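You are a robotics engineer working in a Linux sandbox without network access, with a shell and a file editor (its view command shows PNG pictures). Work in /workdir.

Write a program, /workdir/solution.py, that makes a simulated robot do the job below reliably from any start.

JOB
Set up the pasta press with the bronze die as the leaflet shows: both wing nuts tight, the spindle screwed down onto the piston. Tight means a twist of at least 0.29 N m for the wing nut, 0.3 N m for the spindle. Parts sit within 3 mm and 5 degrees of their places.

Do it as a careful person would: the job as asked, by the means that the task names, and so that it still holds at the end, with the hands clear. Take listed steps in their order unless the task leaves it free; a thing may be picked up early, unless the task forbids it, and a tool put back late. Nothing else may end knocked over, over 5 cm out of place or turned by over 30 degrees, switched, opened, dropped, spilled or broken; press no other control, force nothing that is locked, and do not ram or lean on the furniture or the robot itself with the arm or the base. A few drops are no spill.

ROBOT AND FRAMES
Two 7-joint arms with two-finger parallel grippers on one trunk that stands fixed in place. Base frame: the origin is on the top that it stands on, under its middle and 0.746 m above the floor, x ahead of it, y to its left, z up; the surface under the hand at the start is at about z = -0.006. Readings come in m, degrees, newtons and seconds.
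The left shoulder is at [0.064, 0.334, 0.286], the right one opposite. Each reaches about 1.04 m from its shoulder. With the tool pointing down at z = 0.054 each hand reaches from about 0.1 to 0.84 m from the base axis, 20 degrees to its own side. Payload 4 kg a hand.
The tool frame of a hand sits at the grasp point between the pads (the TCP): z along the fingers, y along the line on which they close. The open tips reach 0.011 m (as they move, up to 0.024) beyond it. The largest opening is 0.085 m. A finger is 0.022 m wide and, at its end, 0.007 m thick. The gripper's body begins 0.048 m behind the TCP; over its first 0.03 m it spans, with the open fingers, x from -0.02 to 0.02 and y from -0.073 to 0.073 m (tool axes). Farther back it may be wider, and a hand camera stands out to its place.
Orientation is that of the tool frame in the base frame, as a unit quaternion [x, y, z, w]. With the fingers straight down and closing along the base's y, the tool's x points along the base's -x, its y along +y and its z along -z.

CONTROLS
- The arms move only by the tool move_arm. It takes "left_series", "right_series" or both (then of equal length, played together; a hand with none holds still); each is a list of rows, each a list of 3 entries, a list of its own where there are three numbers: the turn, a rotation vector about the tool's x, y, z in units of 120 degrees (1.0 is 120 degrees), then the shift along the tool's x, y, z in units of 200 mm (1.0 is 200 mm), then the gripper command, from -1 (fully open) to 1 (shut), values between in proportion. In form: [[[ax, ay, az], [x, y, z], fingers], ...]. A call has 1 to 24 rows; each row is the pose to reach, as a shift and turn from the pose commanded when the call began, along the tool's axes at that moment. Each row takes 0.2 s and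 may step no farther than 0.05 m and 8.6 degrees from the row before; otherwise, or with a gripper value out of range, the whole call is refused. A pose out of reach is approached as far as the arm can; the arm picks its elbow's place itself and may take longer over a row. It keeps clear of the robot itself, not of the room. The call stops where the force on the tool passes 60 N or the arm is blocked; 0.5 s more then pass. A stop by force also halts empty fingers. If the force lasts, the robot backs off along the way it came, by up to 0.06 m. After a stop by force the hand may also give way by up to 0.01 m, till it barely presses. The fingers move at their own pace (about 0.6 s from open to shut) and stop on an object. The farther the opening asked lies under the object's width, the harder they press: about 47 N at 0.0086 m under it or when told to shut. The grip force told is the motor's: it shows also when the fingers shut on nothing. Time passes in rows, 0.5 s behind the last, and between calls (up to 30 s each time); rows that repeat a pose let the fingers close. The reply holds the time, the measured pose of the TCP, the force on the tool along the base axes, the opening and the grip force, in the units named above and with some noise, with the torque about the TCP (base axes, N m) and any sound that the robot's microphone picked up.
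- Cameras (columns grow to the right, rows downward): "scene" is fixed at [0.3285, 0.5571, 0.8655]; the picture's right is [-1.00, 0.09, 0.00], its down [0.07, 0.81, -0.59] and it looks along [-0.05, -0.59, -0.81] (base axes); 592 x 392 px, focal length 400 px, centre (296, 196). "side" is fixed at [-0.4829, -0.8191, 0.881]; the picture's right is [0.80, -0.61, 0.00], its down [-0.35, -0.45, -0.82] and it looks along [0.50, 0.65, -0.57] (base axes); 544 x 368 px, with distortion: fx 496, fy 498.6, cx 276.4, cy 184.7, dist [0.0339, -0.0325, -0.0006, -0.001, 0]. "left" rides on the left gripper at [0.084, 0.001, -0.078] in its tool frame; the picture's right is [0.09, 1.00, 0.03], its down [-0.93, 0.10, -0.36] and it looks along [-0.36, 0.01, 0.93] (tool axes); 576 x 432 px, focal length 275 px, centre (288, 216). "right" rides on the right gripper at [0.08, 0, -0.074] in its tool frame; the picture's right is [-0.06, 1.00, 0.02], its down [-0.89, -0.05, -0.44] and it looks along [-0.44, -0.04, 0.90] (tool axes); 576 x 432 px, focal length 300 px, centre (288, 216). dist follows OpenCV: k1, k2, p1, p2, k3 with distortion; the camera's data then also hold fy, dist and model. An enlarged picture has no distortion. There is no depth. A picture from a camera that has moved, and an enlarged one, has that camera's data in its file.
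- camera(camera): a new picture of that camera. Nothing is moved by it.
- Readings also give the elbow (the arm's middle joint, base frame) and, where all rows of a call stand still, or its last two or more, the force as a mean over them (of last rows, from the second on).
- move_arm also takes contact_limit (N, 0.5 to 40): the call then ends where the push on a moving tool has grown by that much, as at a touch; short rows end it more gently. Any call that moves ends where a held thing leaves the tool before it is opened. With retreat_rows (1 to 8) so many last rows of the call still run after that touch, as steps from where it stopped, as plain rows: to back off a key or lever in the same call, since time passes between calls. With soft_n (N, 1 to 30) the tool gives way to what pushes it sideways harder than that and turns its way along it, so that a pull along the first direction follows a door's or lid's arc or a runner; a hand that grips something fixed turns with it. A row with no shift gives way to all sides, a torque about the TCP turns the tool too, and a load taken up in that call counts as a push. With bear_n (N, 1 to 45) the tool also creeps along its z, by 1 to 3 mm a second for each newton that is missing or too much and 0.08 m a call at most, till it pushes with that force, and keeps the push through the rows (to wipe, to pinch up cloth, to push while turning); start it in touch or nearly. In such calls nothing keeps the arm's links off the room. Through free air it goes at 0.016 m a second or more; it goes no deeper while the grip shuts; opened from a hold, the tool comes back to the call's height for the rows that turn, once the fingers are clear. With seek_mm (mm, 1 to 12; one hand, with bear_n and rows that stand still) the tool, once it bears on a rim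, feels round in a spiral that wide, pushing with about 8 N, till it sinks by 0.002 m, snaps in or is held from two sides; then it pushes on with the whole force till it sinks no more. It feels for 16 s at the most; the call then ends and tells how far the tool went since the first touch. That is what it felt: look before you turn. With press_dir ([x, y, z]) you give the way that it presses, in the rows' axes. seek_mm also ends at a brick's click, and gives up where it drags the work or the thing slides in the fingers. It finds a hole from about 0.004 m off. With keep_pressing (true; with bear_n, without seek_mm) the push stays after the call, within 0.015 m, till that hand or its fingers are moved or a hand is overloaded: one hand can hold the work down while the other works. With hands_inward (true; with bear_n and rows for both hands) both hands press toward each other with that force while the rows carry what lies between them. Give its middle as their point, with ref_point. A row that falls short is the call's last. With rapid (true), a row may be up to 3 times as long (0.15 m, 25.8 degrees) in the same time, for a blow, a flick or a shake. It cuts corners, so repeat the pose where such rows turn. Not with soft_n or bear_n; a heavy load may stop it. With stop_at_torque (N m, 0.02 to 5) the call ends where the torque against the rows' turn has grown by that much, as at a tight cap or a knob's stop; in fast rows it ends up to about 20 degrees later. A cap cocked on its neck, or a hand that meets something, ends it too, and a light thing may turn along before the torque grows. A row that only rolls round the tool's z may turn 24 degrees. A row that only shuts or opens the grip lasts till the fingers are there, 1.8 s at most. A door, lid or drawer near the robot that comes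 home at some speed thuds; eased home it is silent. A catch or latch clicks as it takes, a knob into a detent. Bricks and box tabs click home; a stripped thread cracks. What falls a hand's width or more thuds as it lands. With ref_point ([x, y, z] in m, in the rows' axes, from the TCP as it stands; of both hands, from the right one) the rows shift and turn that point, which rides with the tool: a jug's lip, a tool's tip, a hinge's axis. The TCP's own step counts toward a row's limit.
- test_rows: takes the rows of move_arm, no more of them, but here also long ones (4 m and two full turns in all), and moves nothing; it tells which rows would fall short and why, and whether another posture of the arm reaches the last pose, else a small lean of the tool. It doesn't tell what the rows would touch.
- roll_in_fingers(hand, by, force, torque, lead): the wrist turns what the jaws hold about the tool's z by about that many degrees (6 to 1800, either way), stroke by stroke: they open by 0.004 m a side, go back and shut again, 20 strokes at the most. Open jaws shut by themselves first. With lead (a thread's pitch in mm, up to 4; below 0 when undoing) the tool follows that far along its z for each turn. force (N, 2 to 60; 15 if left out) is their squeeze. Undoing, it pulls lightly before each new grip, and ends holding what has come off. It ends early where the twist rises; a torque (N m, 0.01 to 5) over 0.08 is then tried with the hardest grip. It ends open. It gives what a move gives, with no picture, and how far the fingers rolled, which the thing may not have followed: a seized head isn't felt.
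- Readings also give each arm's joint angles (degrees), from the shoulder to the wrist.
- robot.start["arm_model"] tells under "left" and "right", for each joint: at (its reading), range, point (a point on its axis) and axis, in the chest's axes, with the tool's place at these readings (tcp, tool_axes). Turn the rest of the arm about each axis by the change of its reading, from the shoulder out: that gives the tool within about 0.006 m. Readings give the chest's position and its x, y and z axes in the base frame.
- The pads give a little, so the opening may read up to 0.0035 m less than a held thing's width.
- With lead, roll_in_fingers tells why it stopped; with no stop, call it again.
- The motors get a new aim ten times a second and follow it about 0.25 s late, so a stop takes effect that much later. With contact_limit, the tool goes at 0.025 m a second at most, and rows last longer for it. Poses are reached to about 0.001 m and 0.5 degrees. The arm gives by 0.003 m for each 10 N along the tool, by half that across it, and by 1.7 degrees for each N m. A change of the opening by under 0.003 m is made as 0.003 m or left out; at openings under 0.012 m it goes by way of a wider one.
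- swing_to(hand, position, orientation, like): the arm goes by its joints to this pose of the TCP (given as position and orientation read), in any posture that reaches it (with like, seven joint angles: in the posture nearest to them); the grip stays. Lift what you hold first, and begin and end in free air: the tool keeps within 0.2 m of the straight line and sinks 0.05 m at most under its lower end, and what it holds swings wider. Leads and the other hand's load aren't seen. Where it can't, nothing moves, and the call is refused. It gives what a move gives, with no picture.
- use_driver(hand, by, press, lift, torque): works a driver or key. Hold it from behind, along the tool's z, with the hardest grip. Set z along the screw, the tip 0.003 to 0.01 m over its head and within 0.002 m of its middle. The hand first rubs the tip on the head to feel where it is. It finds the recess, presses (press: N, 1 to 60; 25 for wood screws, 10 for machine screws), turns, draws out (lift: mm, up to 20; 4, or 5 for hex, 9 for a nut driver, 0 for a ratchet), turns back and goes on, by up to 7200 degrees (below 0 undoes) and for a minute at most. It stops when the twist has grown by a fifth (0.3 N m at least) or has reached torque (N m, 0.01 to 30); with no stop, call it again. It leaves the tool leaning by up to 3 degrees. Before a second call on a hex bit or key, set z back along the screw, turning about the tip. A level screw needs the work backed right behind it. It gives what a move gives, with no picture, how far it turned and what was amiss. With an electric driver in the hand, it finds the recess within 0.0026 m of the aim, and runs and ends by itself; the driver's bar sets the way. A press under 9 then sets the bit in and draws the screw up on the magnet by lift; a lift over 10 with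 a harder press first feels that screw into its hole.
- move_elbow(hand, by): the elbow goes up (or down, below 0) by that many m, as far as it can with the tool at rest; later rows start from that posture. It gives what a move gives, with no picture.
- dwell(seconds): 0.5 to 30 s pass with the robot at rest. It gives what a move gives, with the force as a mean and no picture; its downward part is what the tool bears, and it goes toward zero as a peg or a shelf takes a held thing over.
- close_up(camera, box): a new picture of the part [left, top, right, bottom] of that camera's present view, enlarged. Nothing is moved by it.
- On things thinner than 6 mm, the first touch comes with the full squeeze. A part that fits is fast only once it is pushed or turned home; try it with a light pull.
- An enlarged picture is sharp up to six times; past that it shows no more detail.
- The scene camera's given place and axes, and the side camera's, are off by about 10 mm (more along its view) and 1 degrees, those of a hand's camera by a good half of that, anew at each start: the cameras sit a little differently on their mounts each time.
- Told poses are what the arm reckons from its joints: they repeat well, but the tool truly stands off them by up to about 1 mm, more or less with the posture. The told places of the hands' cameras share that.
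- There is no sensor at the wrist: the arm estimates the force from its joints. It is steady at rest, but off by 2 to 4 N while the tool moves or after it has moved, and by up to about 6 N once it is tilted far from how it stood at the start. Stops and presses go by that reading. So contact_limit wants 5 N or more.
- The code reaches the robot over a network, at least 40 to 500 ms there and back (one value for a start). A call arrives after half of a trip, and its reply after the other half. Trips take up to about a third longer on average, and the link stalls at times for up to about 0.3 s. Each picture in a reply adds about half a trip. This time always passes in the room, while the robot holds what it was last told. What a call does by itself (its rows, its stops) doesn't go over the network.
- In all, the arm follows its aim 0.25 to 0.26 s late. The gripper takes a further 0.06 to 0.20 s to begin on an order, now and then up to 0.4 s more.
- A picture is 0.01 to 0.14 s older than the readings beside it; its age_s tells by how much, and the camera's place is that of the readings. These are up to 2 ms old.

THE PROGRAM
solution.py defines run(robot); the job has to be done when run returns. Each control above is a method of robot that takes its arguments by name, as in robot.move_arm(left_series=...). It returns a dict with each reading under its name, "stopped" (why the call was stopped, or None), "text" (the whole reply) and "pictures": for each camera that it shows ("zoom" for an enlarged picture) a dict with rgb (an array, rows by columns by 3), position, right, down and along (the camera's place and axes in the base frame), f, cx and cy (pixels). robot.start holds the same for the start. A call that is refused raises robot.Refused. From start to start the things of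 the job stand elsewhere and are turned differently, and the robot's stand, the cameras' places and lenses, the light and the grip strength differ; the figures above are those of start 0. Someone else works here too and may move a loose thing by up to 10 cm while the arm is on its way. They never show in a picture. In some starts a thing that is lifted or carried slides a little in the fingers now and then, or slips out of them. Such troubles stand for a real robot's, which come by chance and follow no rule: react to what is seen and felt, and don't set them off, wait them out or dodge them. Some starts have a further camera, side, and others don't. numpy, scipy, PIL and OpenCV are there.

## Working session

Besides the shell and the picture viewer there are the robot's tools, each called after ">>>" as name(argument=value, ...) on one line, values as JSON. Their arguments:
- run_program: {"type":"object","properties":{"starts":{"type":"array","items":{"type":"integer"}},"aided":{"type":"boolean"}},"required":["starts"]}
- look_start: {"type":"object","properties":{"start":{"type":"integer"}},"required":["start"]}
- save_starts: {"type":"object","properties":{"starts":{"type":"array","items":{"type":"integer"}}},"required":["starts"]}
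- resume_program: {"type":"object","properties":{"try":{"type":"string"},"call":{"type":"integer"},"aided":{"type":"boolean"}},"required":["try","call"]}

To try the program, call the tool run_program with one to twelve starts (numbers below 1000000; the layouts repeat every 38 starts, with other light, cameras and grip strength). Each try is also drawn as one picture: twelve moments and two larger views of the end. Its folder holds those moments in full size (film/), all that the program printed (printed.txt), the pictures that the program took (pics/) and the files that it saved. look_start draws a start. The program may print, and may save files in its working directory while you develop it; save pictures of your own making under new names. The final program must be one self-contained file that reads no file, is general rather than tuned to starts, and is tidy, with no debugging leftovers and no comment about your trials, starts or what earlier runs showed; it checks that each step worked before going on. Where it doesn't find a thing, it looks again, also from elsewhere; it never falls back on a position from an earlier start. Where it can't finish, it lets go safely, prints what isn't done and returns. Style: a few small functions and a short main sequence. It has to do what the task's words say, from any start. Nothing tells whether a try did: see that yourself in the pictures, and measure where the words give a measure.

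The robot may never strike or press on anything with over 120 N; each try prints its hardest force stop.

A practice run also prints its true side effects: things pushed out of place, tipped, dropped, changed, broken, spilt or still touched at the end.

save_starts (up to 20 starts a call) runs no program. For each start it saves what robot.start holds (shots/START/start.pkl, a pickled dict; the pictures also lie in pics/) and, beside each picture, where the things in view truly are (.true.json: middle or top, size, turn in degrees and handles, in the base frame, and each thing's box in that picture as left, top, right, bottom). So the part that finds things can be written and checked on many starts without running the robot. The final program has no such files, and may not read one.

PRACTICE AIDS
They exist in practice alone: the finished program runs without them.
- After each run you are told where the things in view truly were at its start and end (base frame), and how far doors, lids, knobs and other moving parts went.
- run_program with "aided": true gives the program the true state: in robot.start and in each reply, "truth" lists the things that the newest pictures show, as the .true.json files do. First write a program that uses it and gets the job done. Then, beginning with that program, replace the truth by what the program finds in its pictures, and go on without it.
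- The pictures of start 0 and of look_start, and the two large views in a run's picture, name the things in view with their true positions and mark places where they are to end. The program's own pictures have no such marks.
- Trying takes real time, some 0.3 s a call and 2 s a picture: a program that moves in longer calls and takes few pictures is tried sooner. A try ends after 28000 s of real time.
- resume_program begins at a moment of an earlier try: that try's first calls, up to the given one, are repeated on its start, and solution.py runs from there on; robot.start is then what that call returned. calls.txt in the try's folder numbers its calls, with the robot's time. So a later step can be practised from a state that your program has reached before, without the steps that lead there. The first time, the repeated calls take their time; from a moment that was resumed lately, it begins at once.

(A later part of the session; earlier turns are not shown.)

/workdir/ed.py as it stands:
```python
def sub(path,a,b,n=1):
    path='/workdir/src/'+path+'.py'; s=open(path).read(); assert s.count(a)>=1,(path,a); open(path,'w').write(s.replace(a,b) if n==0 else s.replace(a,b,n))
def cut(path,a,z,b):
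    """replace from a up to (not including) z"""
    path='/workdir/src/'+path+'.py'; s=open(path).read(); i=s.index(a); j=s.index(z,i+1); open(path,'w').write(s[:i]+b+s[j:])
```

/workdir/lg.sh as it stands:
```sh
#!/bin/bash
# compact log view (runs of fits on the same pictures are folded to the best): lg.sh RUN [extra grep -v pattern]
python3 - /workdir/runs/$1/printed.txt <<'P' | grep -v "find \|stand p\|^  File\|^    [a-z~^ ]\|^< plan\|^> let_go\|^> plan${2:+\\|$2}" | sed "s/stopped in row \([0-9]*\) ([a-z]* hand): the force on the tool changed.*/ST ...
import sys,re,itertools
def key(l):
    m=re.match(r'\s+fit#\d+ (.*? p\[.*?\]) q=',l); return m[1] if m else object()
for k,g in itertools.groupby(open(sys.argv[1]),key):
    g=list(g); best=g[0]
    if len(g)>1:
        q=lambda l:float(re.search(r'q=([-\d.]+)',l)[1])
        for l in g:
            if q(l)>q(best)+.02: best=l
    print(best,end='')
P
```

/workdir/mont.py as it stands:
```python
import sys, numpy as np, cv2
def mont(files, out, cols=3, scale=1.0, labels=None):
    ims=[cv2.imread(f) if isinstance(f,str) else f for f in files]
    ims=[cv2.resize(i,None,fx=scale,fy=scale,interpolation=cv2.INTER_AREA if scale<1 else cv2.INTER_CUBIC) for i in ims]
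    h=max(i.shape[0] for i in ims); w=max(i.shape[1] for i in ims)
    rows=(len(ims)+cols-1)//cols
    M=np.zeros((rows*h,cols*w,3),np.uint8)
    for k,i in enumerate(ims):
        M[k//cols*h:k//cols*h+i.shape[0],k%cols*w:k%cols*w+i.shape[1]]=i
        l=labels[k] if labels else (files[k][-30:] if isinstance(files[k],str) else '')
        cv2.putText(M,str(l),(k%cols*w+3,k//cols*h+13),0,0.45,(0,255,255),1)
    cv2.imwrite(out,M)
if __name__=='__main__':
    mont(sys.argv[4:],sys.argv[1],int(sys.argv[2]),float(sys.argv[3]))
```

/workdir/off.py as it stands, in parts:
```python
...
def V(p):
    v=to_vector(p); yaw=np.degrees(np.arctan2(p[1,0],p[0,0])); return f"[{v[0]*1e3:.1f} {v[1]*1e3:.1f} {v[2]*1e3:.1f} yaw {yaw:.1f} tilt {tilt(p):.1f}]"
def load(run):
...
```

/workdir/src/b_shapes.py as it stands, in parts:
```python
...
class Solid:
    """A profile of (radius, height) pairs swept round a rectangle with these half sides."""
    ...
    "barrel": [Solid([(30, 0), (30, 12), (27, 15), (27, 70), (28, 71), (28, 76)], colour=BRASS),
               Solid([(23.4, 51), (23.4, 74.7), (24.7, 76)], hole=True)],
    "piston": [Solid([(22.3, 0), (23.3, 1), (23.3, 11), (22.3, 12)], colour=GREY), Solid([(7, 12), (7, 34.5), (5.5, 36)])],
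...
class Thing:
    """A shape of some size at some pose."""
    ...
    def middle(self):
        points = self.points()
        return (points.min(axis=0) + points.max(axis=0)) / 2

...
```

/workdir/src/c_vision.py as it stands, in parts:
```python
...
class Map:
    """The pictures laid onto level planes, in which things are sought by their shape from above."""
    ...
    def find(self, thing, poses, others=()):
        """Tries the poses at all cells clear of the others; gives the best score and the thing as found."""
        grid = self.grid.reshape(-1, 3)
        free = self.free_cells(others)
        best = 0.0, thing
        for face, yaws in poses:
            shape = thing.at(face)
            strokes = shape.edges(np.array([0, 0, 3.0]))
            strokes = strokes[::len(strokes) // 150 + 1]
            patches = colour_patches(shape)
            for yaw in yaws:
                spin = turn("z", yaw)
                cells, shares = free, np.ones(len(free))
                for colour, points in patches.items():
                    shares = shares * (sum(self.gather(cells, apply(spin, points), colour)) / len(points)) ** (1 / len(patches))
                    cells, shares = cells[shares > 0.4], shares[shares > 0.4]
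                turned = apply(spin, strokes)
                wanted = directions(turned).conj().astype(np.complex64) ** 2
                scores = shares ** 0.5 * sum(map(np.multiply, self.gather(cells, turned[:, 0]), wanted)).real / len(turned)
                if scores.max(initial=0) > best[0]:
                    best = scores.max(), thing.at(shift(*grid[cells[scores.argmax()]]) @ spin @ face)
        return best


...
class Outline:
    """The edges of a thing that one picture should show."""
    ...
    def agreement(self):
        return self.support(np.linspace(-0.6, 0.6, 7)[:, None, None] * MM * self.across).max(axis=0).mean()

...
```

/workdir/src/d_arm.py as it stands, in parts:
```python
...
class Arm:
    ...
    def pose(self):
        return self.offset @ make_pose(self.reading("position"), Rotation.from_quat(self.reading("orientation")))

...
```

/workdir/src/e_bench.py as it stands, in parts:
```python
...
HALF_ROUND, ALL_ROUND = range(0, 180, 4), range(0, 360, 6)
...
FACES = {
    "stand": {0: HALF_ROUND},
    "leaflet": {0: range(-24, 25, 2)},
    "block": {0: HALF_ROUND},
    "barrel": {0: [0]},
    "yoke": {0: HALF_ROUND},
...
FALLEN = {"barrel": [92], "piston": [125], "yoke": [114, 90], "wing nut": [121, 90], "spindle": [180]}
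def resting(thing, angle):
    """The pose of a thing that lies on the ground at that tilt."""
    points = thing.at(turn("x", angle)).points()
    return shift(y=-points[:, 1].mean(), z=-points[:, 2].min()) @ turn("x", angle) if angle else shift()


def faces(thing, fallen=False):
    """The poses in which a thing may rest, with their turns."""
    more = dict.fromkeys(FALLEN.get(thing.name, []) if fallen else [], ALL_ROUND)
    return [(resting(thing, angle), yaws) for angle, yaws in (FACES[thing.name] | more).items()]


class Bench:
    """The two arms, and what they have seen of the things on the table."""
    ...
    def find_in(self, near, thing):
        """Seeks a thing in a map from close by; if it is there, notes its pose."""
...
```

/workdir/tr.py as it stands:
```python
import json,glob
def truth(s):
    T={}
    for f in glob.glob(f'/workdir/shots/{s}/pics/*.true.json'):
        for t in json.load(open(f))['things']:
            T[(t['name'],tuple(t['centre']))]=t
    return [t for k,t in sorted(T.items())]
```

```bash
cd /workdir && for d in runs/037*; do echo == $d; grep "^##\|Error\|CRASH\|^END" $d/printed.txt | cut -c1-200; done
```

```text
== runs/037_start12
## dropped piston 0 c 42
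##  truth [([0.295, 0.279, 0.009], -90.0, 0, [-0.008, 0.025])]
##  found [0.295 0.278 0.01 ] [294.9 278.3 -7.1 yaw 0.0 tilt 0.0] c 57
## dropped piston 25 c 84
##  truth [([0.296, 0.268, 0.009], -77.0, 0, [-0.008, 0.025])]
##  found [0.295 0.268 0.01 ] [295.4 267.5 -7.0 yaw 0.0 tilt 0.0] c 100
## no plan piston 45
## no plan piston 55
## dropped wing nut 0 c 140
##  truth [([0.282, -0.409, 0.034], -97.0, 0, [0.024, 0.045]), ([0.431, 0.159, 0.002], 164.0, 0, [-0.008, 0.013])]
##  found [0.431 0.159 0.003] [430.7 159.3 -7.2 yaw 164.3 tilt 0.0] c 155
## dropped wing nut 25 c 172
##  truth [([0.282, -0.409, 0.034], -97.0, 0, [0.024, 0.045]), ([0.478, 0.242, 0.002], 68.0, 0, [-0.008, 0.013])]
##  found [0.478 0.242 0.003] [477.6 241.8 -7.4 yaw 68.4 tilt 0.0] c 185
## Trouble: the left arm stopped: stopped in row 18 (left hand): the held thing left the tool; the commanded pos
## no plan wing nut 55
## dropped yoke 0 c 245
##  truth [([0.386, 0.017, 0.01], 168.0, 112, [-0.014, 0.034])]
##  found [0.387 0.024 0.014] [388.0 30.2 15.7 yaw -12.0 tilt 111.7] c 255
## dropped barrel 0 c 275
##  truth [([0.21, 0.011, 0.027], 168.0, 0, [-0.008, 0.063])]
##  found [0.21  0.01  0.027] [210.0 10.4 -8.2 yaw 0.0 tilt 0.0] c 290
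## Trouble: the right arm stopped: stopped in row 5 (right hand): the held thing left the tool; the commanded po
## dropped barrel 45 c 335
##  truth [([0.123, -0.034, 0.019], -56.0, 92, [-0.011, 0.049])]
##  found [ 0.124 -0.033  0.019] [152.6 -14.0 19.6 yaw -55.6 tilt 92.0] c 399
## last call 402
END c402 t619 r548 cpu108 mem279
== runs/037_start16
## dropped piston 0 c 21
##  truth [([0.099, 0.15, 0.014], 65.0, 0, [-0.003, 0.031])]
##  found [0.098 0.15  0.013] [97.6 150.0 -4.0 yaw 0.0 tilt 0.0] c 30
## dropped piston 25 c 46
##  truth [([0.091, 0.146, 0.014], 5.0, 0, [-0.003, 0.031])]
##  found [0.09  0.146 0.012] [90.4 146.3 -4.7 yaw 0.0 tilt 0.0] c 56
## dropped piston 45 c 72
##  truth [([0.114, 0.144, 0.014], 65.0, 0, [-0.003, 0.031])]
##  found [0.113 0.144 0.013] [112.7 144.2 -4.4 yaw 0.0 tilt 0.0] c 81
## dropped piston 55 c 97
##  truth [([0.114, 0.141, 0.014], 123.0, 0, [-0.003, 0.031])]
##  found [0.113 0.141 0.013] [112.6 140.9 -4.2 yaw 0.0 tilt 0.0] c 106
## dropped wing nut 0 c 122
##  truth [([0.401, -0.224, 0.04], -90.0, 0, [0.029, 0.051]), ([0.41, 0.12, 0.008], -45.0, 0, [-0.003, 0.018])]
##  found [0.411 0.12  0.008] [410.6 120.0 -3.0 yaw 135.4 tilt 0.0] c 138
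## dropped wing nut 25 c 155
##  truth [([0.401, -0.224, 0.04], -90.0, 0, [0.029, 0.051]), ([0.46, 0.203, 0.005], 4.0, 90, [-0.007, 0.016])]
##  found [0.46  0.203 0.005] [461.9 192.4 5.2 yaw -174.5 tilt 95.5] c 167
## dropped yoke 0 c 188
##  truth [([0.402, 0.008, 0.017], 44.0, 90, [-0.003, 0.038])]
##  found [0.397 0.014 0.017] [392.9 18.1 16.8 yaw 44.4 tilt 90.2] c 202
## dropped barrel 0 c 218
##  truth [([0.294, 0.205, 0.033], 110.0, 0, [-0.003, 0.069])]
##  found [0.295 0.205 0.032] [295.3 205.1 -4.0 yaw 0.0 tilt 0.0] c 227
## dropped barrel 25 c 248
##  truth [([0.367, 0.316, 0.024], 147.0, 92, [-0.017, 0.065])]
##  found [0.367 0.315 0.024] [346.8 286.8 24.3 yaw 144.2 tilt 91.7] c 313
## last call 316
END c316 t478 r418 cpu71 mem306
== runs/037_start17
## dropped piston 0 c 22
##  truth [([0.447, 0.014, 0.009], -124.0, 0, [-0.009, 0.027])]
##  found [0.447 0.014 0.009] [447.2 13.8 -9.7 yaw 0.0 tilt 0.0] c 31
## dropped piston 25 c 48
##  truth [([0.43, 0.007, 0.009], 154.0, 0, [-0.009, 0.027])]
##  found [0.43  0.007 0.009] [430.2 6.6 -9.6 yaw 0.0 tilt 0.0] c 57
## dropped piston 45 c 74
##  truth [([0.444, 0.025, 0.009], -42.0, 0, [-0.009, 0.027])]
##  found [0.445 0.024 0.009] [444.7 24.4 -9.7 yaw 0.0 tilt 0.0] c 84
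## dropped piston 55 c 101
##  truth [([0.442, 0.025, 0.009], 122.0, 0, [-0.009, 0.027])]
##  found [0.442 0.025 0.008] [442.1 25.0 -10.4 yaw 0.0 tilt 0.0] c 111
## dropped wing nut 0 c 130
##  truth [([0.367, -0.289, 0.037], -86.0, 0, [0.025, 0.048]), ([0.041, -0.1, -0.001], -52.0, 90, [-0.014, 0.012])]
##  found [ 0.038 -0.104 -0.001] [49.7 -93.4 -1.4 yaw -52.1 tilt 87.9] c 200
## no plan yoke 0
## no plan yoke 25
## no plan yoke 45
## no plan yoke 55
## Trouble: the right arm stopped: stopped in row 5 (right hand): the held thing left the tool; the commanded po
## Trouble: the right arm stopped: stopped in row 5 (right hand): the held thing left the tool; the commanded po
## Trouble: the right arm stopped: stopped in row 7 (right hand): the held thing left the tool; the commanded po
## no plan barrel 55
## last call 353
END c353 t591 r479 cpu77 mem287
== runs/037_start18
## dropped piston 0 c 21
##  truth [([0.254, 0.286, 0.015], -63.0, 0, [-0.002, 0.032])]
##  found [0.254 0.285 0.016] [254.5 285.3 -1.7 yaw 0.0 tilt 0.0] c 34
## dropped piston 25 c 56
##  truth [([0.245, 0.28, 0.015], -76.0, 0, [-0.002, 0.032])]
##  found [0.246 0.28  0.016] [245.8 279.7 -1.5 yaw 0.0 tilt 0.0] c 73
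## Trouble: the piston is no longer where it was
## dropped piston 55 c 126
##  truth [([0.24, 0.285, 0.015], -137.0, 0, [-0.002, 0.032])]
##  found [0.24  0.284 0.016] [240.0 284.4 -1.5 yaw 0.0 tilt 0.0] c 140
## dropped wing nut 0 c 163
##  truth [([0.283, -0.283, 0.041], -104.0, 0, [0.03, 0.052]), ([0.43, 0.02, 0.009], 135.0, 0, [-0.002, 0.02])]
##  found [0.43  0.019 0.009] [430.4 19.2 -2.0 yaw 135.2 tilt 0.0] c 179
## dropped wing nut 25 c 200
##  truth [([0.283, -0.283, 0.041], -104.0, 0, [0.03, 0.052]), ([0.429, 0.149, 0.006], -4.0, 90, [-0.006, 0.018])]
##  found [0.43  0.149 0.006] [428.5 138.5 6.9 yaw 177.6 tilt 97.0] c 217
## dropped yoke 0 c 234
##  truth [([0.411, 0.01, 0.012], 128.0, 0, [-0.002, 0.027])]
##  found [0.412 0.01  0.013] [411.8 9.9 -1.4 yaw 128.2 tilt 0.0] c 243
## dropped yoke 25 c 264
##  truth [([0.429, 0.032, 0.012], -22.0, 0, [-0.002, 0.027])]
##  found [0.429 0.031 0.013] [429.3 31.3 -1.4 yaw 157.6 tilt 0.0] c 279
## dropped yoke 45 c 295
##  truth [([0.459, 0.014, 0.012], 93.0, 0, [-0.002, 0.027])]
##  found [0.46  0.013 0.013] [460.1 13.3 -1.6 yaw 93.0 tilt 0.0] c 305
## dropped yoke 55 c 322
##  truth [([0.464, 0.023, 0.012], -91.0, 0, [-0.002, 0.027])]
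##  found [0.465 0.023 0.014] [465.4 22.9 -0.6 yaw 88.9 tilt 0.0] c 332
## dropped barrel 0 c 353
##  truth [([0.09, 0.146, 0.034], -55.0, 0, [-0.002, 0.071])]
##  found [0.09  0.145 0.032] [90.1 145.3 -4.4 yaw 0.0 tilt 0.0] c 362
## dropped barrel 25 c 378
##  truth [([0.045, 0.218, 0.026], 55.0, 92, [-0.016, 0.067])]
## Trouble: the barrel was not found
## Trouble: the barrel was not found
## last call 577
END c577 t856 r734 cpu133 mem509
```

```bash
cd /workdir; ./lg.sh 037_start17 | awk '/no plan yoke 55/{p=1} p' | head -40; ./lg.sh 037_start12 | grep -B8 "left the tool" | cut -c1-150
```

```text
## no plan yoke 55
> pick c204 t352 r291 barrel[274.8 154.8 -9.8 y0.0 t0.0] grasp right w57 [0.0 0.0 76.5 y60.0 t180.0]
 fit#141 barrel p[40] q=0.90 [273.9 153.6 -9.6 y0.0 t0.0] moved [-0.9 -1.2 0.2]
 fit#142 barrel p[41] q=0.90 [274.1 153.7 -9.4 y0.0 t0.0] moved [0.2 0.1 0.1]
 c213 t369 r cl [273.8 153.0 66.8 y60.3 t179.7] F[-0.1, -1.1, 0.2] T[0.16, -0.14, -0.06] w69.2 g0.1 
 c215 t372 r {} [274.0 153.0 106.9 y59.7 t179.8] F[-0.1, -1.3, 0.5] T[0.16, -0.07, -0.24] w47.2 g0.1 stopped in row 5 (right hand): the held thing left the tool; the comm
 SHORT c215 right want [273.7 153.3 107.1 y59.7 t179.9] is [274.0 153.0 106.9 y59.7 t179.8] q[ 62. 41. -7. 86. 6. 53. -11.] model[66. 41. 0. 86. 0. 53. -7.] F[-0.1 -1.3 0
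## Trouble: the right arm stopped: stopped in row 5 (right hand): the held thing left the tool; the commanded po
> recover c215 t372 r305 
 fit#143 barrel p[42, 43] q=0.93 [274.5 151.3 -10.0 y0.0 t0.0] moved [ 0. -0.6 -0.2]
> pick c233 t408 r333 barrel[274.5 151.3 -10.0 y0.0 t0.0] grasp right w57 [0.0 0.0 76.5 y75.0 t180.0]
 fit#144 barrel p[44] q=0.89 [273.9 151.1 -9.5 y0.0 t0.0] moved [-0.6 -0.3 0.4]
 fit#145 barrel p[45] q=0.88 [273.6 151.2 -9.5 y0.0 t0.0] moved [-0.3 0.1 0.1]
 c243 t425 r cl [273.1 151.0 67.1 y75.2 t179.7] F[0.3, -0.5, -0.2] T[0.13, 0.17, 0.09] w69.2 g0.0 
 fit#146 barrel p[46] q=0.87 [273.0 151.5 30.5 y0.2 t0.2] moved [ 0.1 -0.1 0.2]
 c248 t431 r {} [264.2 203.7 164.0 y63.4 t161.5] F[-0.1, 0.2, -0.4] T[-0.26, -0.08, -0.19] w47.2 g0.0 stopped in row 5 (right hand): the held thing left the tool; the com
 SHORT c248 right want [261.4 219.0 189.8 y58.6 t155.2] is [264.2 203.7 164.0 y63.4 t161.5] q[ 59. 32. -12. 94. 8. 36. -10.] model[68. 32. 0. 95. -4. 35. -1.] F[-0.1 0.2 
## Trouble: the right arm stopped: stopped in row 5 (right hand): the held thing left the tool; the commanded po
> recover c248 t431 r350 
 fit#149 barrel p[47, 48] q=0.90 [261.7 170.1 -9.8 y0.0 t0.0] moved [0.9 0.2 0. ]
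> pick c267 t465 r376 barrel[261.7 170.1 -9.8 y0.0 t0.0] grasp right w57 [0.0 0.0 76.5 y90.0 t180.0]
 fit#150 barrel p[49] q=0.88 [261.0 170.2 -9.4 y0.0 t0.0] moved [-0.7 0.1 0.3]
 fit#151 barrel p[50] q=0.86 [261.1 170.1 -9.5 y0.0 t0.0] moved [ 0. -0.1 -0.1]
 c278 t484 r cl [260.9 170.6 67.1 y89.9 t179.7] F[1.0, 0.8, -0.8] T[-0.38, 0.15, -0.03] w69.2 g0.0 
 fit#152 barrel p[51] q=0.86 [260.4 170.6 31.0 y-0.1 t0.1] moved [0.1 0. 0.2]
 c283 t490 r {} [270.1 195.7 152.1 y101.8 t142.8] F[0.9, -1.3, -1.9] T[0.05, 0.17, -0.02] w47.2 g0.2 stopped in row 7 (right hand): the held thing left the tool; the comm
 SHORT c283 right want [283.7 197.9 174.7 y104.9 t134.9] is [270.1 195.7 152.1 y101.8 t142.8] q[ 22. 44. -46. 104. -0. 20. 50.] model[ 52. 34. 0. 105. -61. 35. 101.] F[ 0
## Trouble: the right arm stopped: stopped in row 7 (right hand): the held thing left the tool; the commanded po
> recover c283 t490 r396 
 fit#155 barrel p[52, 53] q=0.39 [209.3 296.2 22.5 y89.6 t94.1] moved [1.1 1. 1.3]
 fit#165 barrel p[54] q=0.35 [207.4 300.0 24.6 y89.1 t97.0] moved [-0.9 4.7 0.1]
 fit#173 barrel p[52, 53] q=0.39 [250.7 301.7 -9.7 y0.0 t0.0] moved [1.3 0.3 0.1]
 fit#174 barrel p[55] q=0.37 [251.2 301.8 -9.9 y0.0 t0.0] moved [ 1.8 0.4 -0.1]
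 fit#175 barrel p[52, 53] q=0.05 [259.1 237.7 -10.8 y14.0 t35.9] moved [ 4.1 -1.3 -1. ]
 fit#184 barrel p[64, 65] q=0.68 [238.8 263.9 21.9 y-177.6 t91.8] moved [-1.9 0.5 0.7]
 fit#194 barrel p[66] q=0.36 [249.6 308.2 -9.3 y0.0 t0.0] moved [-0.9 -1. 0.5]
## no plan barrel 55
## last call 353
END c353 t591 r479 cpu77 mem287
 fit#143 wing nut p[24] q=0.31 [286.6 94.0 23.8 y10.0 t0.0] moved [ 3.5 -6.5 -0.2]
## truth [([0.282, -0.409, 0.034], -97.0, 0, [0.024, 0.045]), ([0.478, 0.242, 0.002], 68.0, 0, [-0.008, 0.013])]
## found [0.478 0.242 0.003] [477.6 241.8 -7.4 y68.4 t0.0] c 185
> pick c186 t276 r275 wing nut[477.6 241.8 -7.4 y68.4 t0.0] grasp left w38 [-0.0 -0.0 33.1 y-90.0 t180.0]
 fit#144 wing nut p[25] q=0.90 [478.5 241.7 -7.1 y68.2 t0.0] moved [ 0.9 -0. 0.3]
 fit#147 wing nut p[26] q=0.91 [478.6 241.6 -6.9 y68.2 t0.0] moved [ 0.2 -0.1 0.2]
 c194 t294 l cl [478.6 241.2 25.6 y-21.8 t179.6] F[0.0, 0.3, 3.0] T[0.0, -0.07, 0.0] w50.3 g0.1 
 fit#150 wing nut p[27] q=0.88 [477.7 240.9 32.7 y68.7 t0.5] moved [-0.7 -0.6 -0.3]
 c199 t302 l {} [413.1 142.9 146.5 y-135.8 t135.5] F[0.0, 1.5, 1.0] T[-0.25, -0.02, -0.07] w28.5 g0.0 stopped in row 18 (left hand): the held thing le
 SHORT c199 left want [413.3 142.9 145.9 y-135.7 t135.4] is [413.1 142.9 146.5 y-135.8 t135.5] q[ 77. 35. 25. 116. 41. 49. 48.] model[ 60. 34. 0. 115.
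## Trouble: the left arm stopped: stopped in row 18 (left hand): the held thing left the tool; the commanded pos
--
## dropped barrel 0 c 275
 fit#227 barrel p[41, 42] q=0.91 [210.0 10.4 -8.2 y0.0 t0.0] moved [ 0.2 0.2 -0.4]
## truth [([0.21, 0.011, 0.027], 168.0, 0, [-0.008, 0.063])]
## found [0.21 0.01 0.027] [210.0 10.4 -8.2 y0.0 t0.0] c 290
> pick c294 t455 r419 barrel[210.0 10.4 -8.2 y0.0 t0.0] grasp right w52 [0.0 0.0 73.1 y75.0 t180.0]
 fit#228 barrel p[43] q=0.89 [209.5 10.1 -8.2 y0.0 t0.0] moved [-0.5 -0.4 0.1]
 fit#229 barrel p[44] q=0.87 [209.9 10.0 -7.9 y0.0 t0.0] moved [ 0.4 -0.1 0.3]
 c303 t470 r cl [210.2 10.1 65.6 y74.9 t179.7] F[1.7, -0.1, 1.3] T[-0.1, 0.22, -0.09] w64.7 g0.0 
 c305 t473 r {} [210.3 10.0 105.9 y74.9 t179.9] F[1.1, -0.2, 0.1] T[-0.14, 0.18, -0.06] w42.1 g0.0 stopped in row 5 (right hand): the held thing left 
 SHORT c305 right want [210.1 10.2 105.7 y74.9 t179.9] is [210.3 10.0 105.9 y74.9 t179.9] q[ 52. 27. -18. 117. 13. 38. -4.] model[ 66. 26. 0. 117. -0.
## Trouble: the right arm stopped: stopped in row 5 (right hand): the held thing left the tool; the commanded po
```

```bash
cd /workdir && awk '/dropped barrel 25/{p=1} p' runs/037_start18/printed.txt | grep "find\|##" | head -40; ./lg.sh 037_start18 | awk '/dropped barrel 25/{p=1} p' | head -40; cat off.py
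```

```text
## dropped barrel 25 c 378
   find barrel 0.28 [67.1 209.5 -2.2 yaw 0.0 tilt 0.0] 0.1s
   find barrel 0.42 [31.2 187.8 27.0 yaw 132.0 tilt 92.0] 0.3s
   find barrel 0.39 [25.0 191.6 27.0 yaw 132.0 tilt 92.0] 4.2s
   find barrel 0.22 [45.9 225.0 -2.2 yaw 0.0 tilt 0.0] 0.1s
   find barrel 0.31 [80.7 249.3 27.0 yaw -36.0 tilt 92.0] 0.4s
   find barrel 0.19 [149.1 -51.4 27.0 yaw 90.0 tilt 92.0] 0.2s
   find barrel 0.16 [198.5 -56.9 -2.2 yaw 0.0 tilt 0.0] 0.1s
   find barrel 0.20 [156.5 -72.0 27.0 yaw 102.0 tilt 92.0] 0.3s
   find barrel 0.00 [129.8 150.1 -2.2 yaw 44.8 tilt 25.2] 0.2s
   find barrel 0.24 [53.6 219.6 -2.2 yaw 0.0 tilt 0.0] 0.1s
   find barrel 0.36 [35.7 180.8 27.0 yaw 138.0 tilt 92.0] 0.3s
   find barrel 0.00 [129.8 150.1 -2.2 yaw 44.8 tilt 25.2] 0.2s
   find barrel 0.27 [48.1 217.4 -2.2 yaw 0.0 tilt 0.0] 0.1s
   find barrel 0.36 [35.7 181.9 27.0 yaw 138.0 tilt 92.0] 0.4s
##  truth [([0.045, 0.218, 0.026], 55.0, 92, [-0.016, 0.067])]
## Trouble: the barrel was not found
   find barrel 0.27 [48.6 223.4 -2.2 yaw 0.0 tilt 0.0] 0.1s
   find barrel 0.41 [31.2 184.7 27.0 yaw 132.0 tilt 92.0] 0.3s
   find barrel 0.38 [25.0 189.6 27.0 yaw 132.0 tilt 92.0] 3.7s
   find barrel 0.22 [40.4 229.5 -2.2 yaw 0.0 tilt 0.0] 0.1s
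   find barrel 0.34 [23.8 201.5 27.0 yaw 150.0 tilt 92.0] 0.3s
   find barrel 0.20 [149.4 -46.6 27.0 yaw 84.0 tilt 92.0] 0.2s
   find barrel 0.17 [199.5 -58.2 -2.2 yaw 0.0 tilt 0.0] 0.1s
   find barrel 0.20 [156.2 -75.9 27.0 yaw 114.0 tilt 92.0] 0.3s
   find barrel 0.03 [294.6 -264.0 27.0 yaw -36.0 tilt 92.0] 0.2s
   find barrel 0.00 [129.8 150.1 -2.2 yaw 44.8 tilt 25.2] 0.1s
   find barrel 0.12 [313.9 -290.8 27.0 yaw -78.0 tilt 92.0] 0.3s
   find barrel 0.00 [129.8 150.1 -2.2 yaw 44.8 tilt 25.2] 0.2s
   find barrel 0.26 [71.0 206.5 -2.2 yaw 0.0 tilt 0.0] 0.1s
   find barrel 0.38 [33.5 183.0 27.0 yaw 138.0 tilt 92.0] 0.4s
## Trouble: the barrel was not found
## last call 577
## dropped barrel 25 c 378
 fit#257 barrel p[63, 64] q=0.35 [27.2 186.7 28.0 y132.7 t93.7] moved [-4. -1.1 0.9]
 fit#267 barrel p[65] q=0.32 [26.8 188.3 31.0 y131.5 t98.2] moved [-4.5 0.5 1.7]
 fit#275 barrel p[63, 64] q=0.34 [68.4 207.9 -3.0 y0.0 t0.0] moved [ 1.3 -1.6 -0.7]
 fit#276 barrel p[66] q=0.31 [70.2 207.9 -2.3 y0.0 t0.0] moved [ 3.1 -1.6 -0.1]
 fit#277 barrel p[63, 64] q=0.04 [131.4 148.1 -2.3 y44.8 t26.4] moved [ 1.5 -2. -0. ]
 fit#286 barrel p[75, 76] q=0.31 [80.8 248.3 25.7 y-35.8 t90.3] moved [ 0.1 -1. -1.4]
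 fit#297 barrel p[77] q=0.25 [80.2 248.8 29.4 y-34.5 t95.5] moved [-0.4 -0.6 0.6]
 fit#304 barrel p[75, 76] q=0.27 [45.0 223.8 -2.8 y0.0 t0.0] moved [-0.9 -1.2 -0.6]
 fit#305 barrel p[78] q=0.18 [47.9 224.4 -2.3 y0.0 t0.0] moved [ 2. -0.6 -0.1]
 fit#306 barrel p[79, 80] q=0.25 [159.0 -70.0 26.9 y100.9 t91.4] moved [ 2.6 2. -0.1]
 fit#315 barrel p[81] q=0.20 [160.8 -74.0 25.3 y102.3 t89.1] moved [ 4.4 -2.1 -1.7]
 fit#324 barrel p[79, 80] q=0.30 [197.3 -60.4 -2.7 y0.0 t0.0] moved [-1.2 -3.5 -0.5]
 fit#325 barrel p[82] q=0.26 [196.2 -58.6 -2.1 y0.0 t0.0] moved [-2.3 -1.7 0.1]
 fit#326 barrel p[83, 84] q=0.41 [33.2 178.9 28.0 y138.2 t93.6] moved [-2.5 -1.9 1. ]
 fit#336 barrel p[85] q=0.33 [34.3 180.0 29.2 y137.8 t96.4] moved [-1.5 -0.8 0.1]
 fit#344 barrel p[83, 84] q=0.33 [53.4 219.0 -2.4 y0.0 t0.0] moved [-0.1 -0.6 -0.1]
 fit#345 barrel p[86] q=0.34 [54.0 221.5 -1.7 y0.0 t0.0] moved [0.4 2. 0.5]
 fit#346 barrel p[87, 88] q=0.38 [33.5 179.4 26.5 y137.8 t91.6] moved [-2.2 -2.5 -0.5]
 fit#356 barrel p[89] q=0.33 [34.3 180.7 29.5 y137.2 t96.4] moved [-1.5 -1.3 0.4]
 fit#364 barrel p[87, 88] q=0.36 [48.8 217.0 -2.8 y0.0 t0.0] moved [ 0.7 -0.4 -0.6]
 fit#365 barrel p[90] q=0.31 [49.7 217.5 -2.3 y0.0 t0.0] moved [ 1.6 0.2 -0.1]
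## truth [([0.045, 0.218, 0.026], 55.0, 92, [-0.016, 0.067])]
## Trouble: the barrel was not found
> recover c477 t716 r616 
 fit#367 barrel p[91, 92] q=0.38 [32.1 181.6 30.7 y133.4 t97.8] moved [ 0.8 -3.1 1.3]
 fit#376 barrel p[93] q=0.31 [32.3 181.8 30.2 y133.1 t97.2] moved [ 1. -2.9 0.9]
 fit#384 barrel p[91, 92] q=0.36 [51.8 221.0 -3.2 y0.0 t0.0] moved [ 3.3 -2.4 -1. ]
 fit#385 barrel p[94] q=0.33 [52.9 221.7 -2.5 y0.0 t0.0] moved [ 4.3 -1.7 -0.3]
 fit#386 barrel p[91, 92] q=0.03 [132.3 149.5 -2.9 y45.5 t24.5] moved [ 2.5 -0.6 -0.7]
 fit#395 barrel p[103, 104] q=0.34 [24.4 202.6 27.4 y148.4 t92.5] moved [0.6 1.2 0.4]
 fit#406 barrel p[105] q=0.40 [25.3 202.9 24.3 y146.5 t87.4] moved [ 1.4 1.4 -1.2]
 fit#413 barrel p[103, 104] q=0.24 [40.0 228.5 -1.9 y0.0 t0.0] moved [-0.4 -1. 0.3]
 fit#414 barrel p[106] q=0.23 [38.8 229.1 -2.0 y0.0 t0.0] moved [-1.7 -0.4 0.2]
 fit#415 barrel p[107, 108] q=0.25 [158.1 -75.1 25.0 y113.6 t88.9] moved [ 1.9 0.8 -2. ]
 fit#424 barrel p[109] q=0.22 [159.9 -75.3 27.1 y116.6 t92.1] moved [3.7 0.6 0. ]
 fit#433 barrel p[107, 108] q=0.29 [198.8 -60.3 -1.8 y0.0 t0.0] moved [-0.8 -2.2 0.4]
 fit#434 barrel p[110] q=0.28 [198.0 -61.7 -1.9 y0.0 t0.0] moved [-1.5 -3.5 0.4]
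 fit#435 barrel p[113, 114] q=0.40 [32.0 179.3 28.1 y137.5 t93.9] moved [-1.5 -3.7 1. ]
 fit#445 barrel p[115] q=0.32 [34.2 180.6 29.5 y137.5 t96.4] moved [ 0.6 -2.4 0.4]
"""offline helpers: load a run's log.pkl as Pictures"""
import glob, pickle, types, time, sys
exec(''.join(open(p).read() for p in sorted(glob.glob('/workdir/src/[a-w]_*.py'))))
from tr import truth
from mont import mont
np.set_printoptions(suppress=True,precision=4,linewidth=200)
def V(p):
    v=to_vector(p); yaw=np.degrees(np.arctan2(p[1,0],p[0,0])); return f"[{v[0]*1e3:.1f} {v[1]*1e3:.1f} {v[2]*1e3:.1f} yaw {yaw:.1f} tilt {tilt(p):.1f}]"
def load(run):
    global D
    D=pickle.load(open(f'/workdir/runs/{run}/log.pkl','rb'))
    robot=types.SimpleNamespace(start=D['start'])
    arms={s:Arm(robot,s) for s in('left','right')}; P=[]
    for d in D['pics']:
        a=arms[d['side']]; a.reply=d['reply']; d['rgb']=cv2.imdecode(d['jpg'],1); a.camera_error=d['err']
        P.append(Picture(d,a))
    load.fits=D.get('fits'); load.robot=robot; load.D=D
    return arms,P
def draw(pic,things,k=1,others=(),col=(0,255,0)):
    im=cv2.resize((255*np.clip(pic.image[...,::-1]/255.,0,1)**.7).astype(np.uint8),None,fx=k,fy=k,interpolation=cv2.INTER_CUBIC if k>=1 else cv2.INTER_AREA)
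    for t in things:
        for u,v in (pic.project(t.edges(pic.camera[:3,3],[pic.hand,*others] if t.name!='hand' else [])[:,0])+.5)*k:
            if 0<=u<im.shape[1] and 0<=v<im.shape[0]: im[int(v),int(u)]=col
    return im
def show(run,ks,cols=3,k=.8):
    arms,P=load(run); ims=[]; L=[]
    for i in ks:
        f=load.fits[i]; ims.append(draw(P[f['pics'][-1]],[Thing(*f['out'])],k,[Thing(*o) for o in f['others']])); L.append(f"#{i} {f['q']:.2f}")
    mont(ims,'v/a.png',cols,1,L)
if __name__=='__main__':
    show(sys.argv[1],[int(x) for x in sys.argv[2:]],*((2,1.2) if len(sys.argv)<5 else (3,.8) if len(sys.argv)<12 else (4,.6)))
```

```bash
cd /workdir && python3 off.py 037_start18 257 267 336 356 376 406
```

```text
(no output)
```

View /workdir/v/a.png

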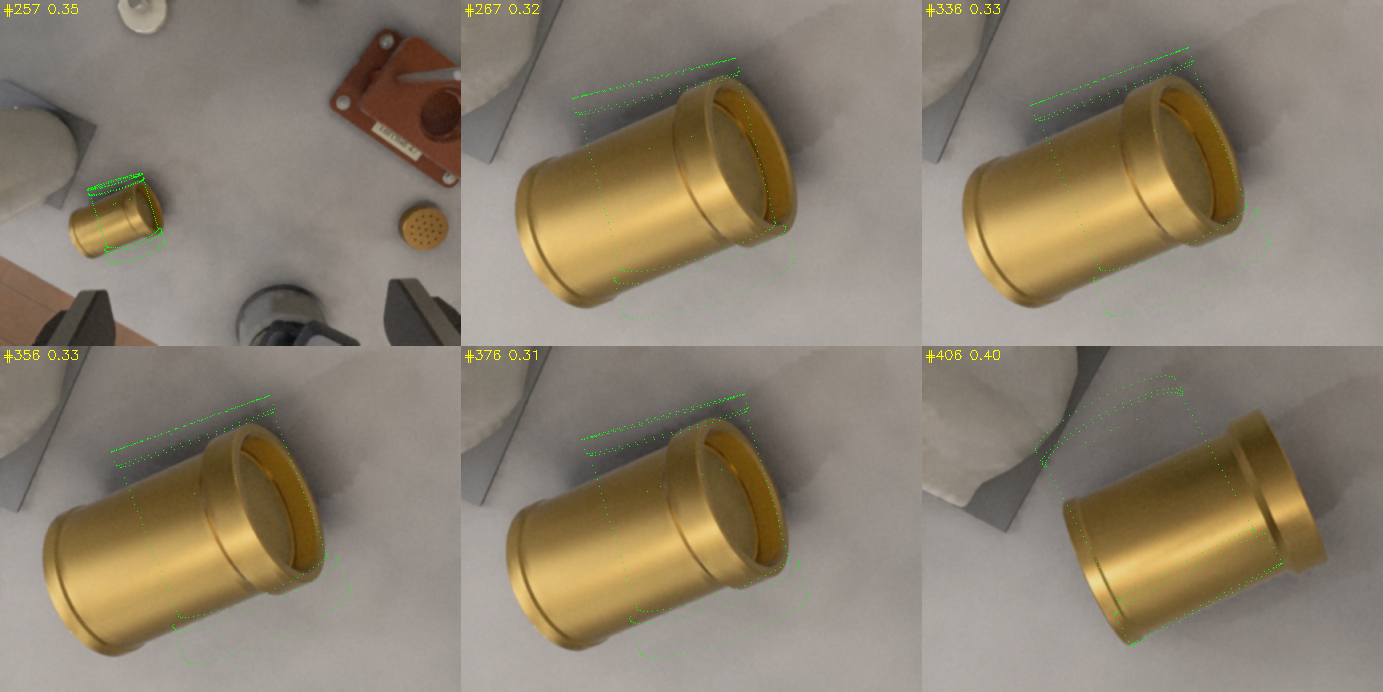

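```bash
cd /workdir && python3 - <<'E'
from ed import *
sub('e_bench','''    more = dict.fromkeys(FALLEN.get(thing.name, []) if fallen else [], ALL_ROUND)
    return [(resting(thing, angle), yaws) for angle, yaws in (FACES[thing.name] | more).items()]
''','''    more = itertools.product(FALLEN.get(thing.name, []) if fallen else [], np.reshape(ALL_ROUND, (6, -1)))
    return [(resting(thing, angle), yaws) for angle, yaws in [*FACES[thing.name].items(), *more]]
''')
sub('b_shapes','''Solid([(23.4, 51), (23.4, 74.7), (24.7, 76)], hole=True)],''','''Solid([(23.4, 51), (23.4, 74.7), (24.7, 76)], hole=True), Solid([(26.8, 0), (25.5, 1.5), (25.5, 9)], hole=True)],''')
sub('c_vision','''            strokes = strokes[::len(strokes) // 150 + 1]
''','''            strokes = strokes[np.ptp(strokes[..., 2], axis=1) < 0.7 * norm(np.ptp(strokes, axis=1), axis=1)]
            strokes = strokes[::len(strokes) // 150 + 1]
''')
E
cat > t_find.py <<'E'
"""re-run find_in on all close views of a run: python3 t_find.py RUN..."""
from off import *
import multiprocessing as mp
def one(run):
    arms,P=load(run); S=load.D['snap']; s=S[max(S)]; out=[]
    b=Bench.__new__(Bench); b.fixed,b.built,b.loose=([Thing(*t) for t in s[k]] for k in('fixed','built','loose')); b.stand=b.fixed[0]
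    done=set()
    for f in load.fits:
        key=tuple(f['pics']),len(f['others'])
        if len(f['pics'])!=2 or key in done or f['freedom'][2]!=0.001: continue
        done.add(key); pics=[P[k] for k in f['pics']]
        thing=Thing(*f['thing']); oth=[Thing(*o) for o in f['others']]
        b.fixed,b.built,b.loose=oth[:2],[],oth[2:]+[thing]
        c=pics[0].camera; mid=c[:3,3]+c[:3,2]*(b.stand.pose[2,3]+.02-c[2,3])/c[2,2]; mid[2]-=.02
        reach=.35*576/pics[0].focal/2.7
        near=Map(pics,mid,(reach,reach),reach/110)
        for a in arms.values(): a.sight=lambda t:pics[-1]
        t=time.time(); r=b.find_in(near,thing)
        out.append(f"{run} {f['pics']} {thing.name} {r} {(thing.middle()*1e3).round()} {V(thing.pose)} roll {np.degrees(np.arcsin(thing.pose[2,0])):.0f} q{np.mean([Outline(thing,p,oth).agreement() for p in pics]):.2f} {time.time()-t:.1f}s")
    return '\n'.join(out)
if __name__=='__main__':
    print('\n'.join(mp.Pool(4).map(one,sys.argv[1:])))
E
export OMP_NUM_THREADS=1; nproc; time python3 t_find.py 037_start{12,16,17,18} 2>&1 | grep -v "True.*tilt 0.0"
```

```text
1
037_start12 [31, 32] wing nut True [455. 189.  -0.] [446.7 177.8 -0.5 yaw 149.3 tilt 88.1] roll 3 q0.69 51.5s
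037_start12 [36, 37] yoke True [387.  24.  14.] [388.0 30.2 15.7 yaw -12.0 tilt 111.7] roll 1 q0.82 5.8s
037_start12 [50, 51] barrel True [124. -33.  19.] [152.3 -13.9 19.9 yaw -55.8 tilt 92.3] roll 4 q0.78 17.2s
037_start12 [62, 63] barrel True [124. -33.  19.] [152.7 -13.9 19.9 yaw -55.5 tilt 92.4] roll -2 q0.70 17.3s
037_start16 [31, 32] wing nut True [461. 203.   4.] [461.8 192.4 4.5 yaw -175.9 tilt 89.8] roll -12 q0.69 32.5s
037_start16 [39, 40] yoke True [397.  14.  17.] [392.9 18.1 16.8 yaw 44.4 tilt 90.2] roll -0 q0.82 14.9s
037_start16 [51, 52] barrel True [367. 315.  24.] [347.2 286.5 24.3 yaw 144.3 tilt 91.9] roll 5 q0.79 41.2s
037_start16 [63, 64] barrel True [367. 315.  24.] [346.8 286.7 24.4 yaw 144.2 tilt 91.8] roll 3 q0.70 39.3s
037_start17 [23, 24] wing nut True [  37. -104.   -2.] [49.5 -93.9 -2.0 yaw -52.6 tilt 87.5] roll 9 q0.62 68.3s
037_start17 [37, 38] wing nut True [  38. -104.   -1.] [49.7 -93.5 -1.4 yaw -52.3 tilt 88.0] roll 8 q0.74 14.8s
037_start17 [52, 53] barrel True [238. 301.  22.] [238.8 263.2 22.0 yaw -177.7 tilt 92.1] roll 5 q0.73 29.9s
037_start17 [64, 65] barrel True [238. 302.  22.] [238.8 263.9 21.9 yaw -177.3 tilt 91.8] roll -3 q0.71 39.4s
037_start18 [30, 31] wing nut True [429. 149.   6.] [428.6 138.3 6.0 yaw 176.9 tilt 89.9] roll -10 q0.72 28.2s
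037_start18 [63, 64] barrel True [ 45. 216.  25.] [73.6 195.1 25.4 yaw -127.4 tilt 92.4] roll -3 q0.78 15.3s
037_start18 [75, 76] barrel True [ 47. 217.  25.] [74.6 195.4 25.5 yaw -127.6 tilt 92.3] roll -1 q0.76 24.0s
037_start18 [79, 80] barrel False [192. -65.  27.] [156.5 -72.0 27.0 yaw 102.0 tilt 92.0] roll 0 q0.24 15.6s
037_start18 [83, 84] barrel True [ 45. 217.  25.] [73.6 195.1 25.2 yaw -127.7 tilt 92.3] roll -0 q0.84 5.7s
037_start18 [87, 88] barrel True [ 46. 217.  25.] [73.7 195.2 25.3 yaw -127.7 tilt 92.3] roll -0 q0.83 5.7s
037_start18 [91, 92] barrel True [ 46. 217.  25.] [73.7 195.2 25.1 yaw -127.5 tilt 92.4] roll -2 q0.77 13.5s
037_start18 [103, 104] barrel True [ 46. 217.  24.] [74.0 196.1 24.0 yaw -127.4 tilt 91.4] roll -1 q0.59 19.7s
037_start18 [107, 108] barrel False [189. -62.  27.] [156.2 -75.9 27.0 yaw 114.0 tilt 92.0] roll 0 q0.26 11.5s
037_start18 [113, 114] barrel True [ 45. 217.  25.] [73.5 195.4 25.5 yaw -127.6 tilt 92.3] roll 0 q0.83 5.9s
real	4m8.168s
user	7m36.642s
sys	0m5.283s
```

```bash
cd /workdir; python3 - <<'E'
import glob,re,numpy as np
for d in sorted(glob.glob('runs/0[123]*')):
    try: L=open(d+'/printed.txt').read().split('\n')
    except: continue
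    last=None; name=''; stand=None
    for l in L:
        m=re.search(r'fit#\d+ stand .*? \[([-\d.]+) ([-\d.]+) ',l)
        if m: stand=np.array(m.groups(),float)
        m=re.match(r'> pick c\d+ t\d+ r\d+ +([a-z ]+)\[',l)
        if m: name=m[1]; last=None
        m=re.match(r' +c(\d+) t(\d+) [lr] (\{.*?\}) \[([-\d.]+) ([-\d.]+) ([-\d.]+)',l)
        if not m: continue
        p=np.array(m.groups()[3:],float); t=int(m[2])
        if last is None and 'contact' in m[3]: last=(t,p)
        if 'left the tool' in l and last: print(d[5:],name,'dt',t-last[0],'moved',round(np.linalg.norm((p-last[1])[:2])),'up',round(p[2]-last[1][2]),'from stand',None if stand is None else (p[:2]-stand).round())
E
```

```text
016_start0 yoke dt 4 moved 2 up 41 from stand None
028_start1 bronze die dt 4 moved 34 up 152 from stand [103. -78.]
028_start5 spindle dt 3 moved 0 up 40 from stand [-0.  0.]
029_start0 barrel dt 7 moved 1 up 164 from stand [152. 244.]
029_start0 barrel dt 4 moved 0 up 39 from stand [154. 245.]
029_start0 wing nut dt 10 moved 252 up 151 from stand [  1. -94.]
029_start1 yoke dt 3 moved 1 up 40 from stand [-231.  -66.]
029_start1 wing nut dt 12 moved 559 up 81 from stand [142. 164.]
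029_start10 piston dt 7 moved 178 up 148 from stand [80. 43.]
029_start4 piston dt 3 moved 1 up 40 from stand [-207.  101.]
029_start4 yoke dt 3 moved 1 up 40 from stand [-191. -240.]
029_start7 barrel dt 2 moved 1 up 41 from stand [-110.  275.]
030_start12 spindle dt 6 moved 40 up 67 from stand None
031_start12 yoke dt 3 moved 1 up 40 from stand [-180.   54.]
032_start14 barrel dt 6 moved 70 up 109 from stand [-58. -17.]
032_start15 spindle dt 10 moved 289 up 210 from stand [46. 86.]
032_start17 yoke dt 7 moved 1 up 176 from stand [ -94. -280.]
037_start12 wing nut dt 8 moved 118 up 121 from stand None
037_start12 barrel dt 3 moved 0 up 40 from stand None
037_start17 barrel dt 3 moved 0 up 40 from stand None
037_start17 barrel dt 6 moved 53 up 97 from stand None
037_start17 barrel dt 6 moved 27 up 85 from stand None
```

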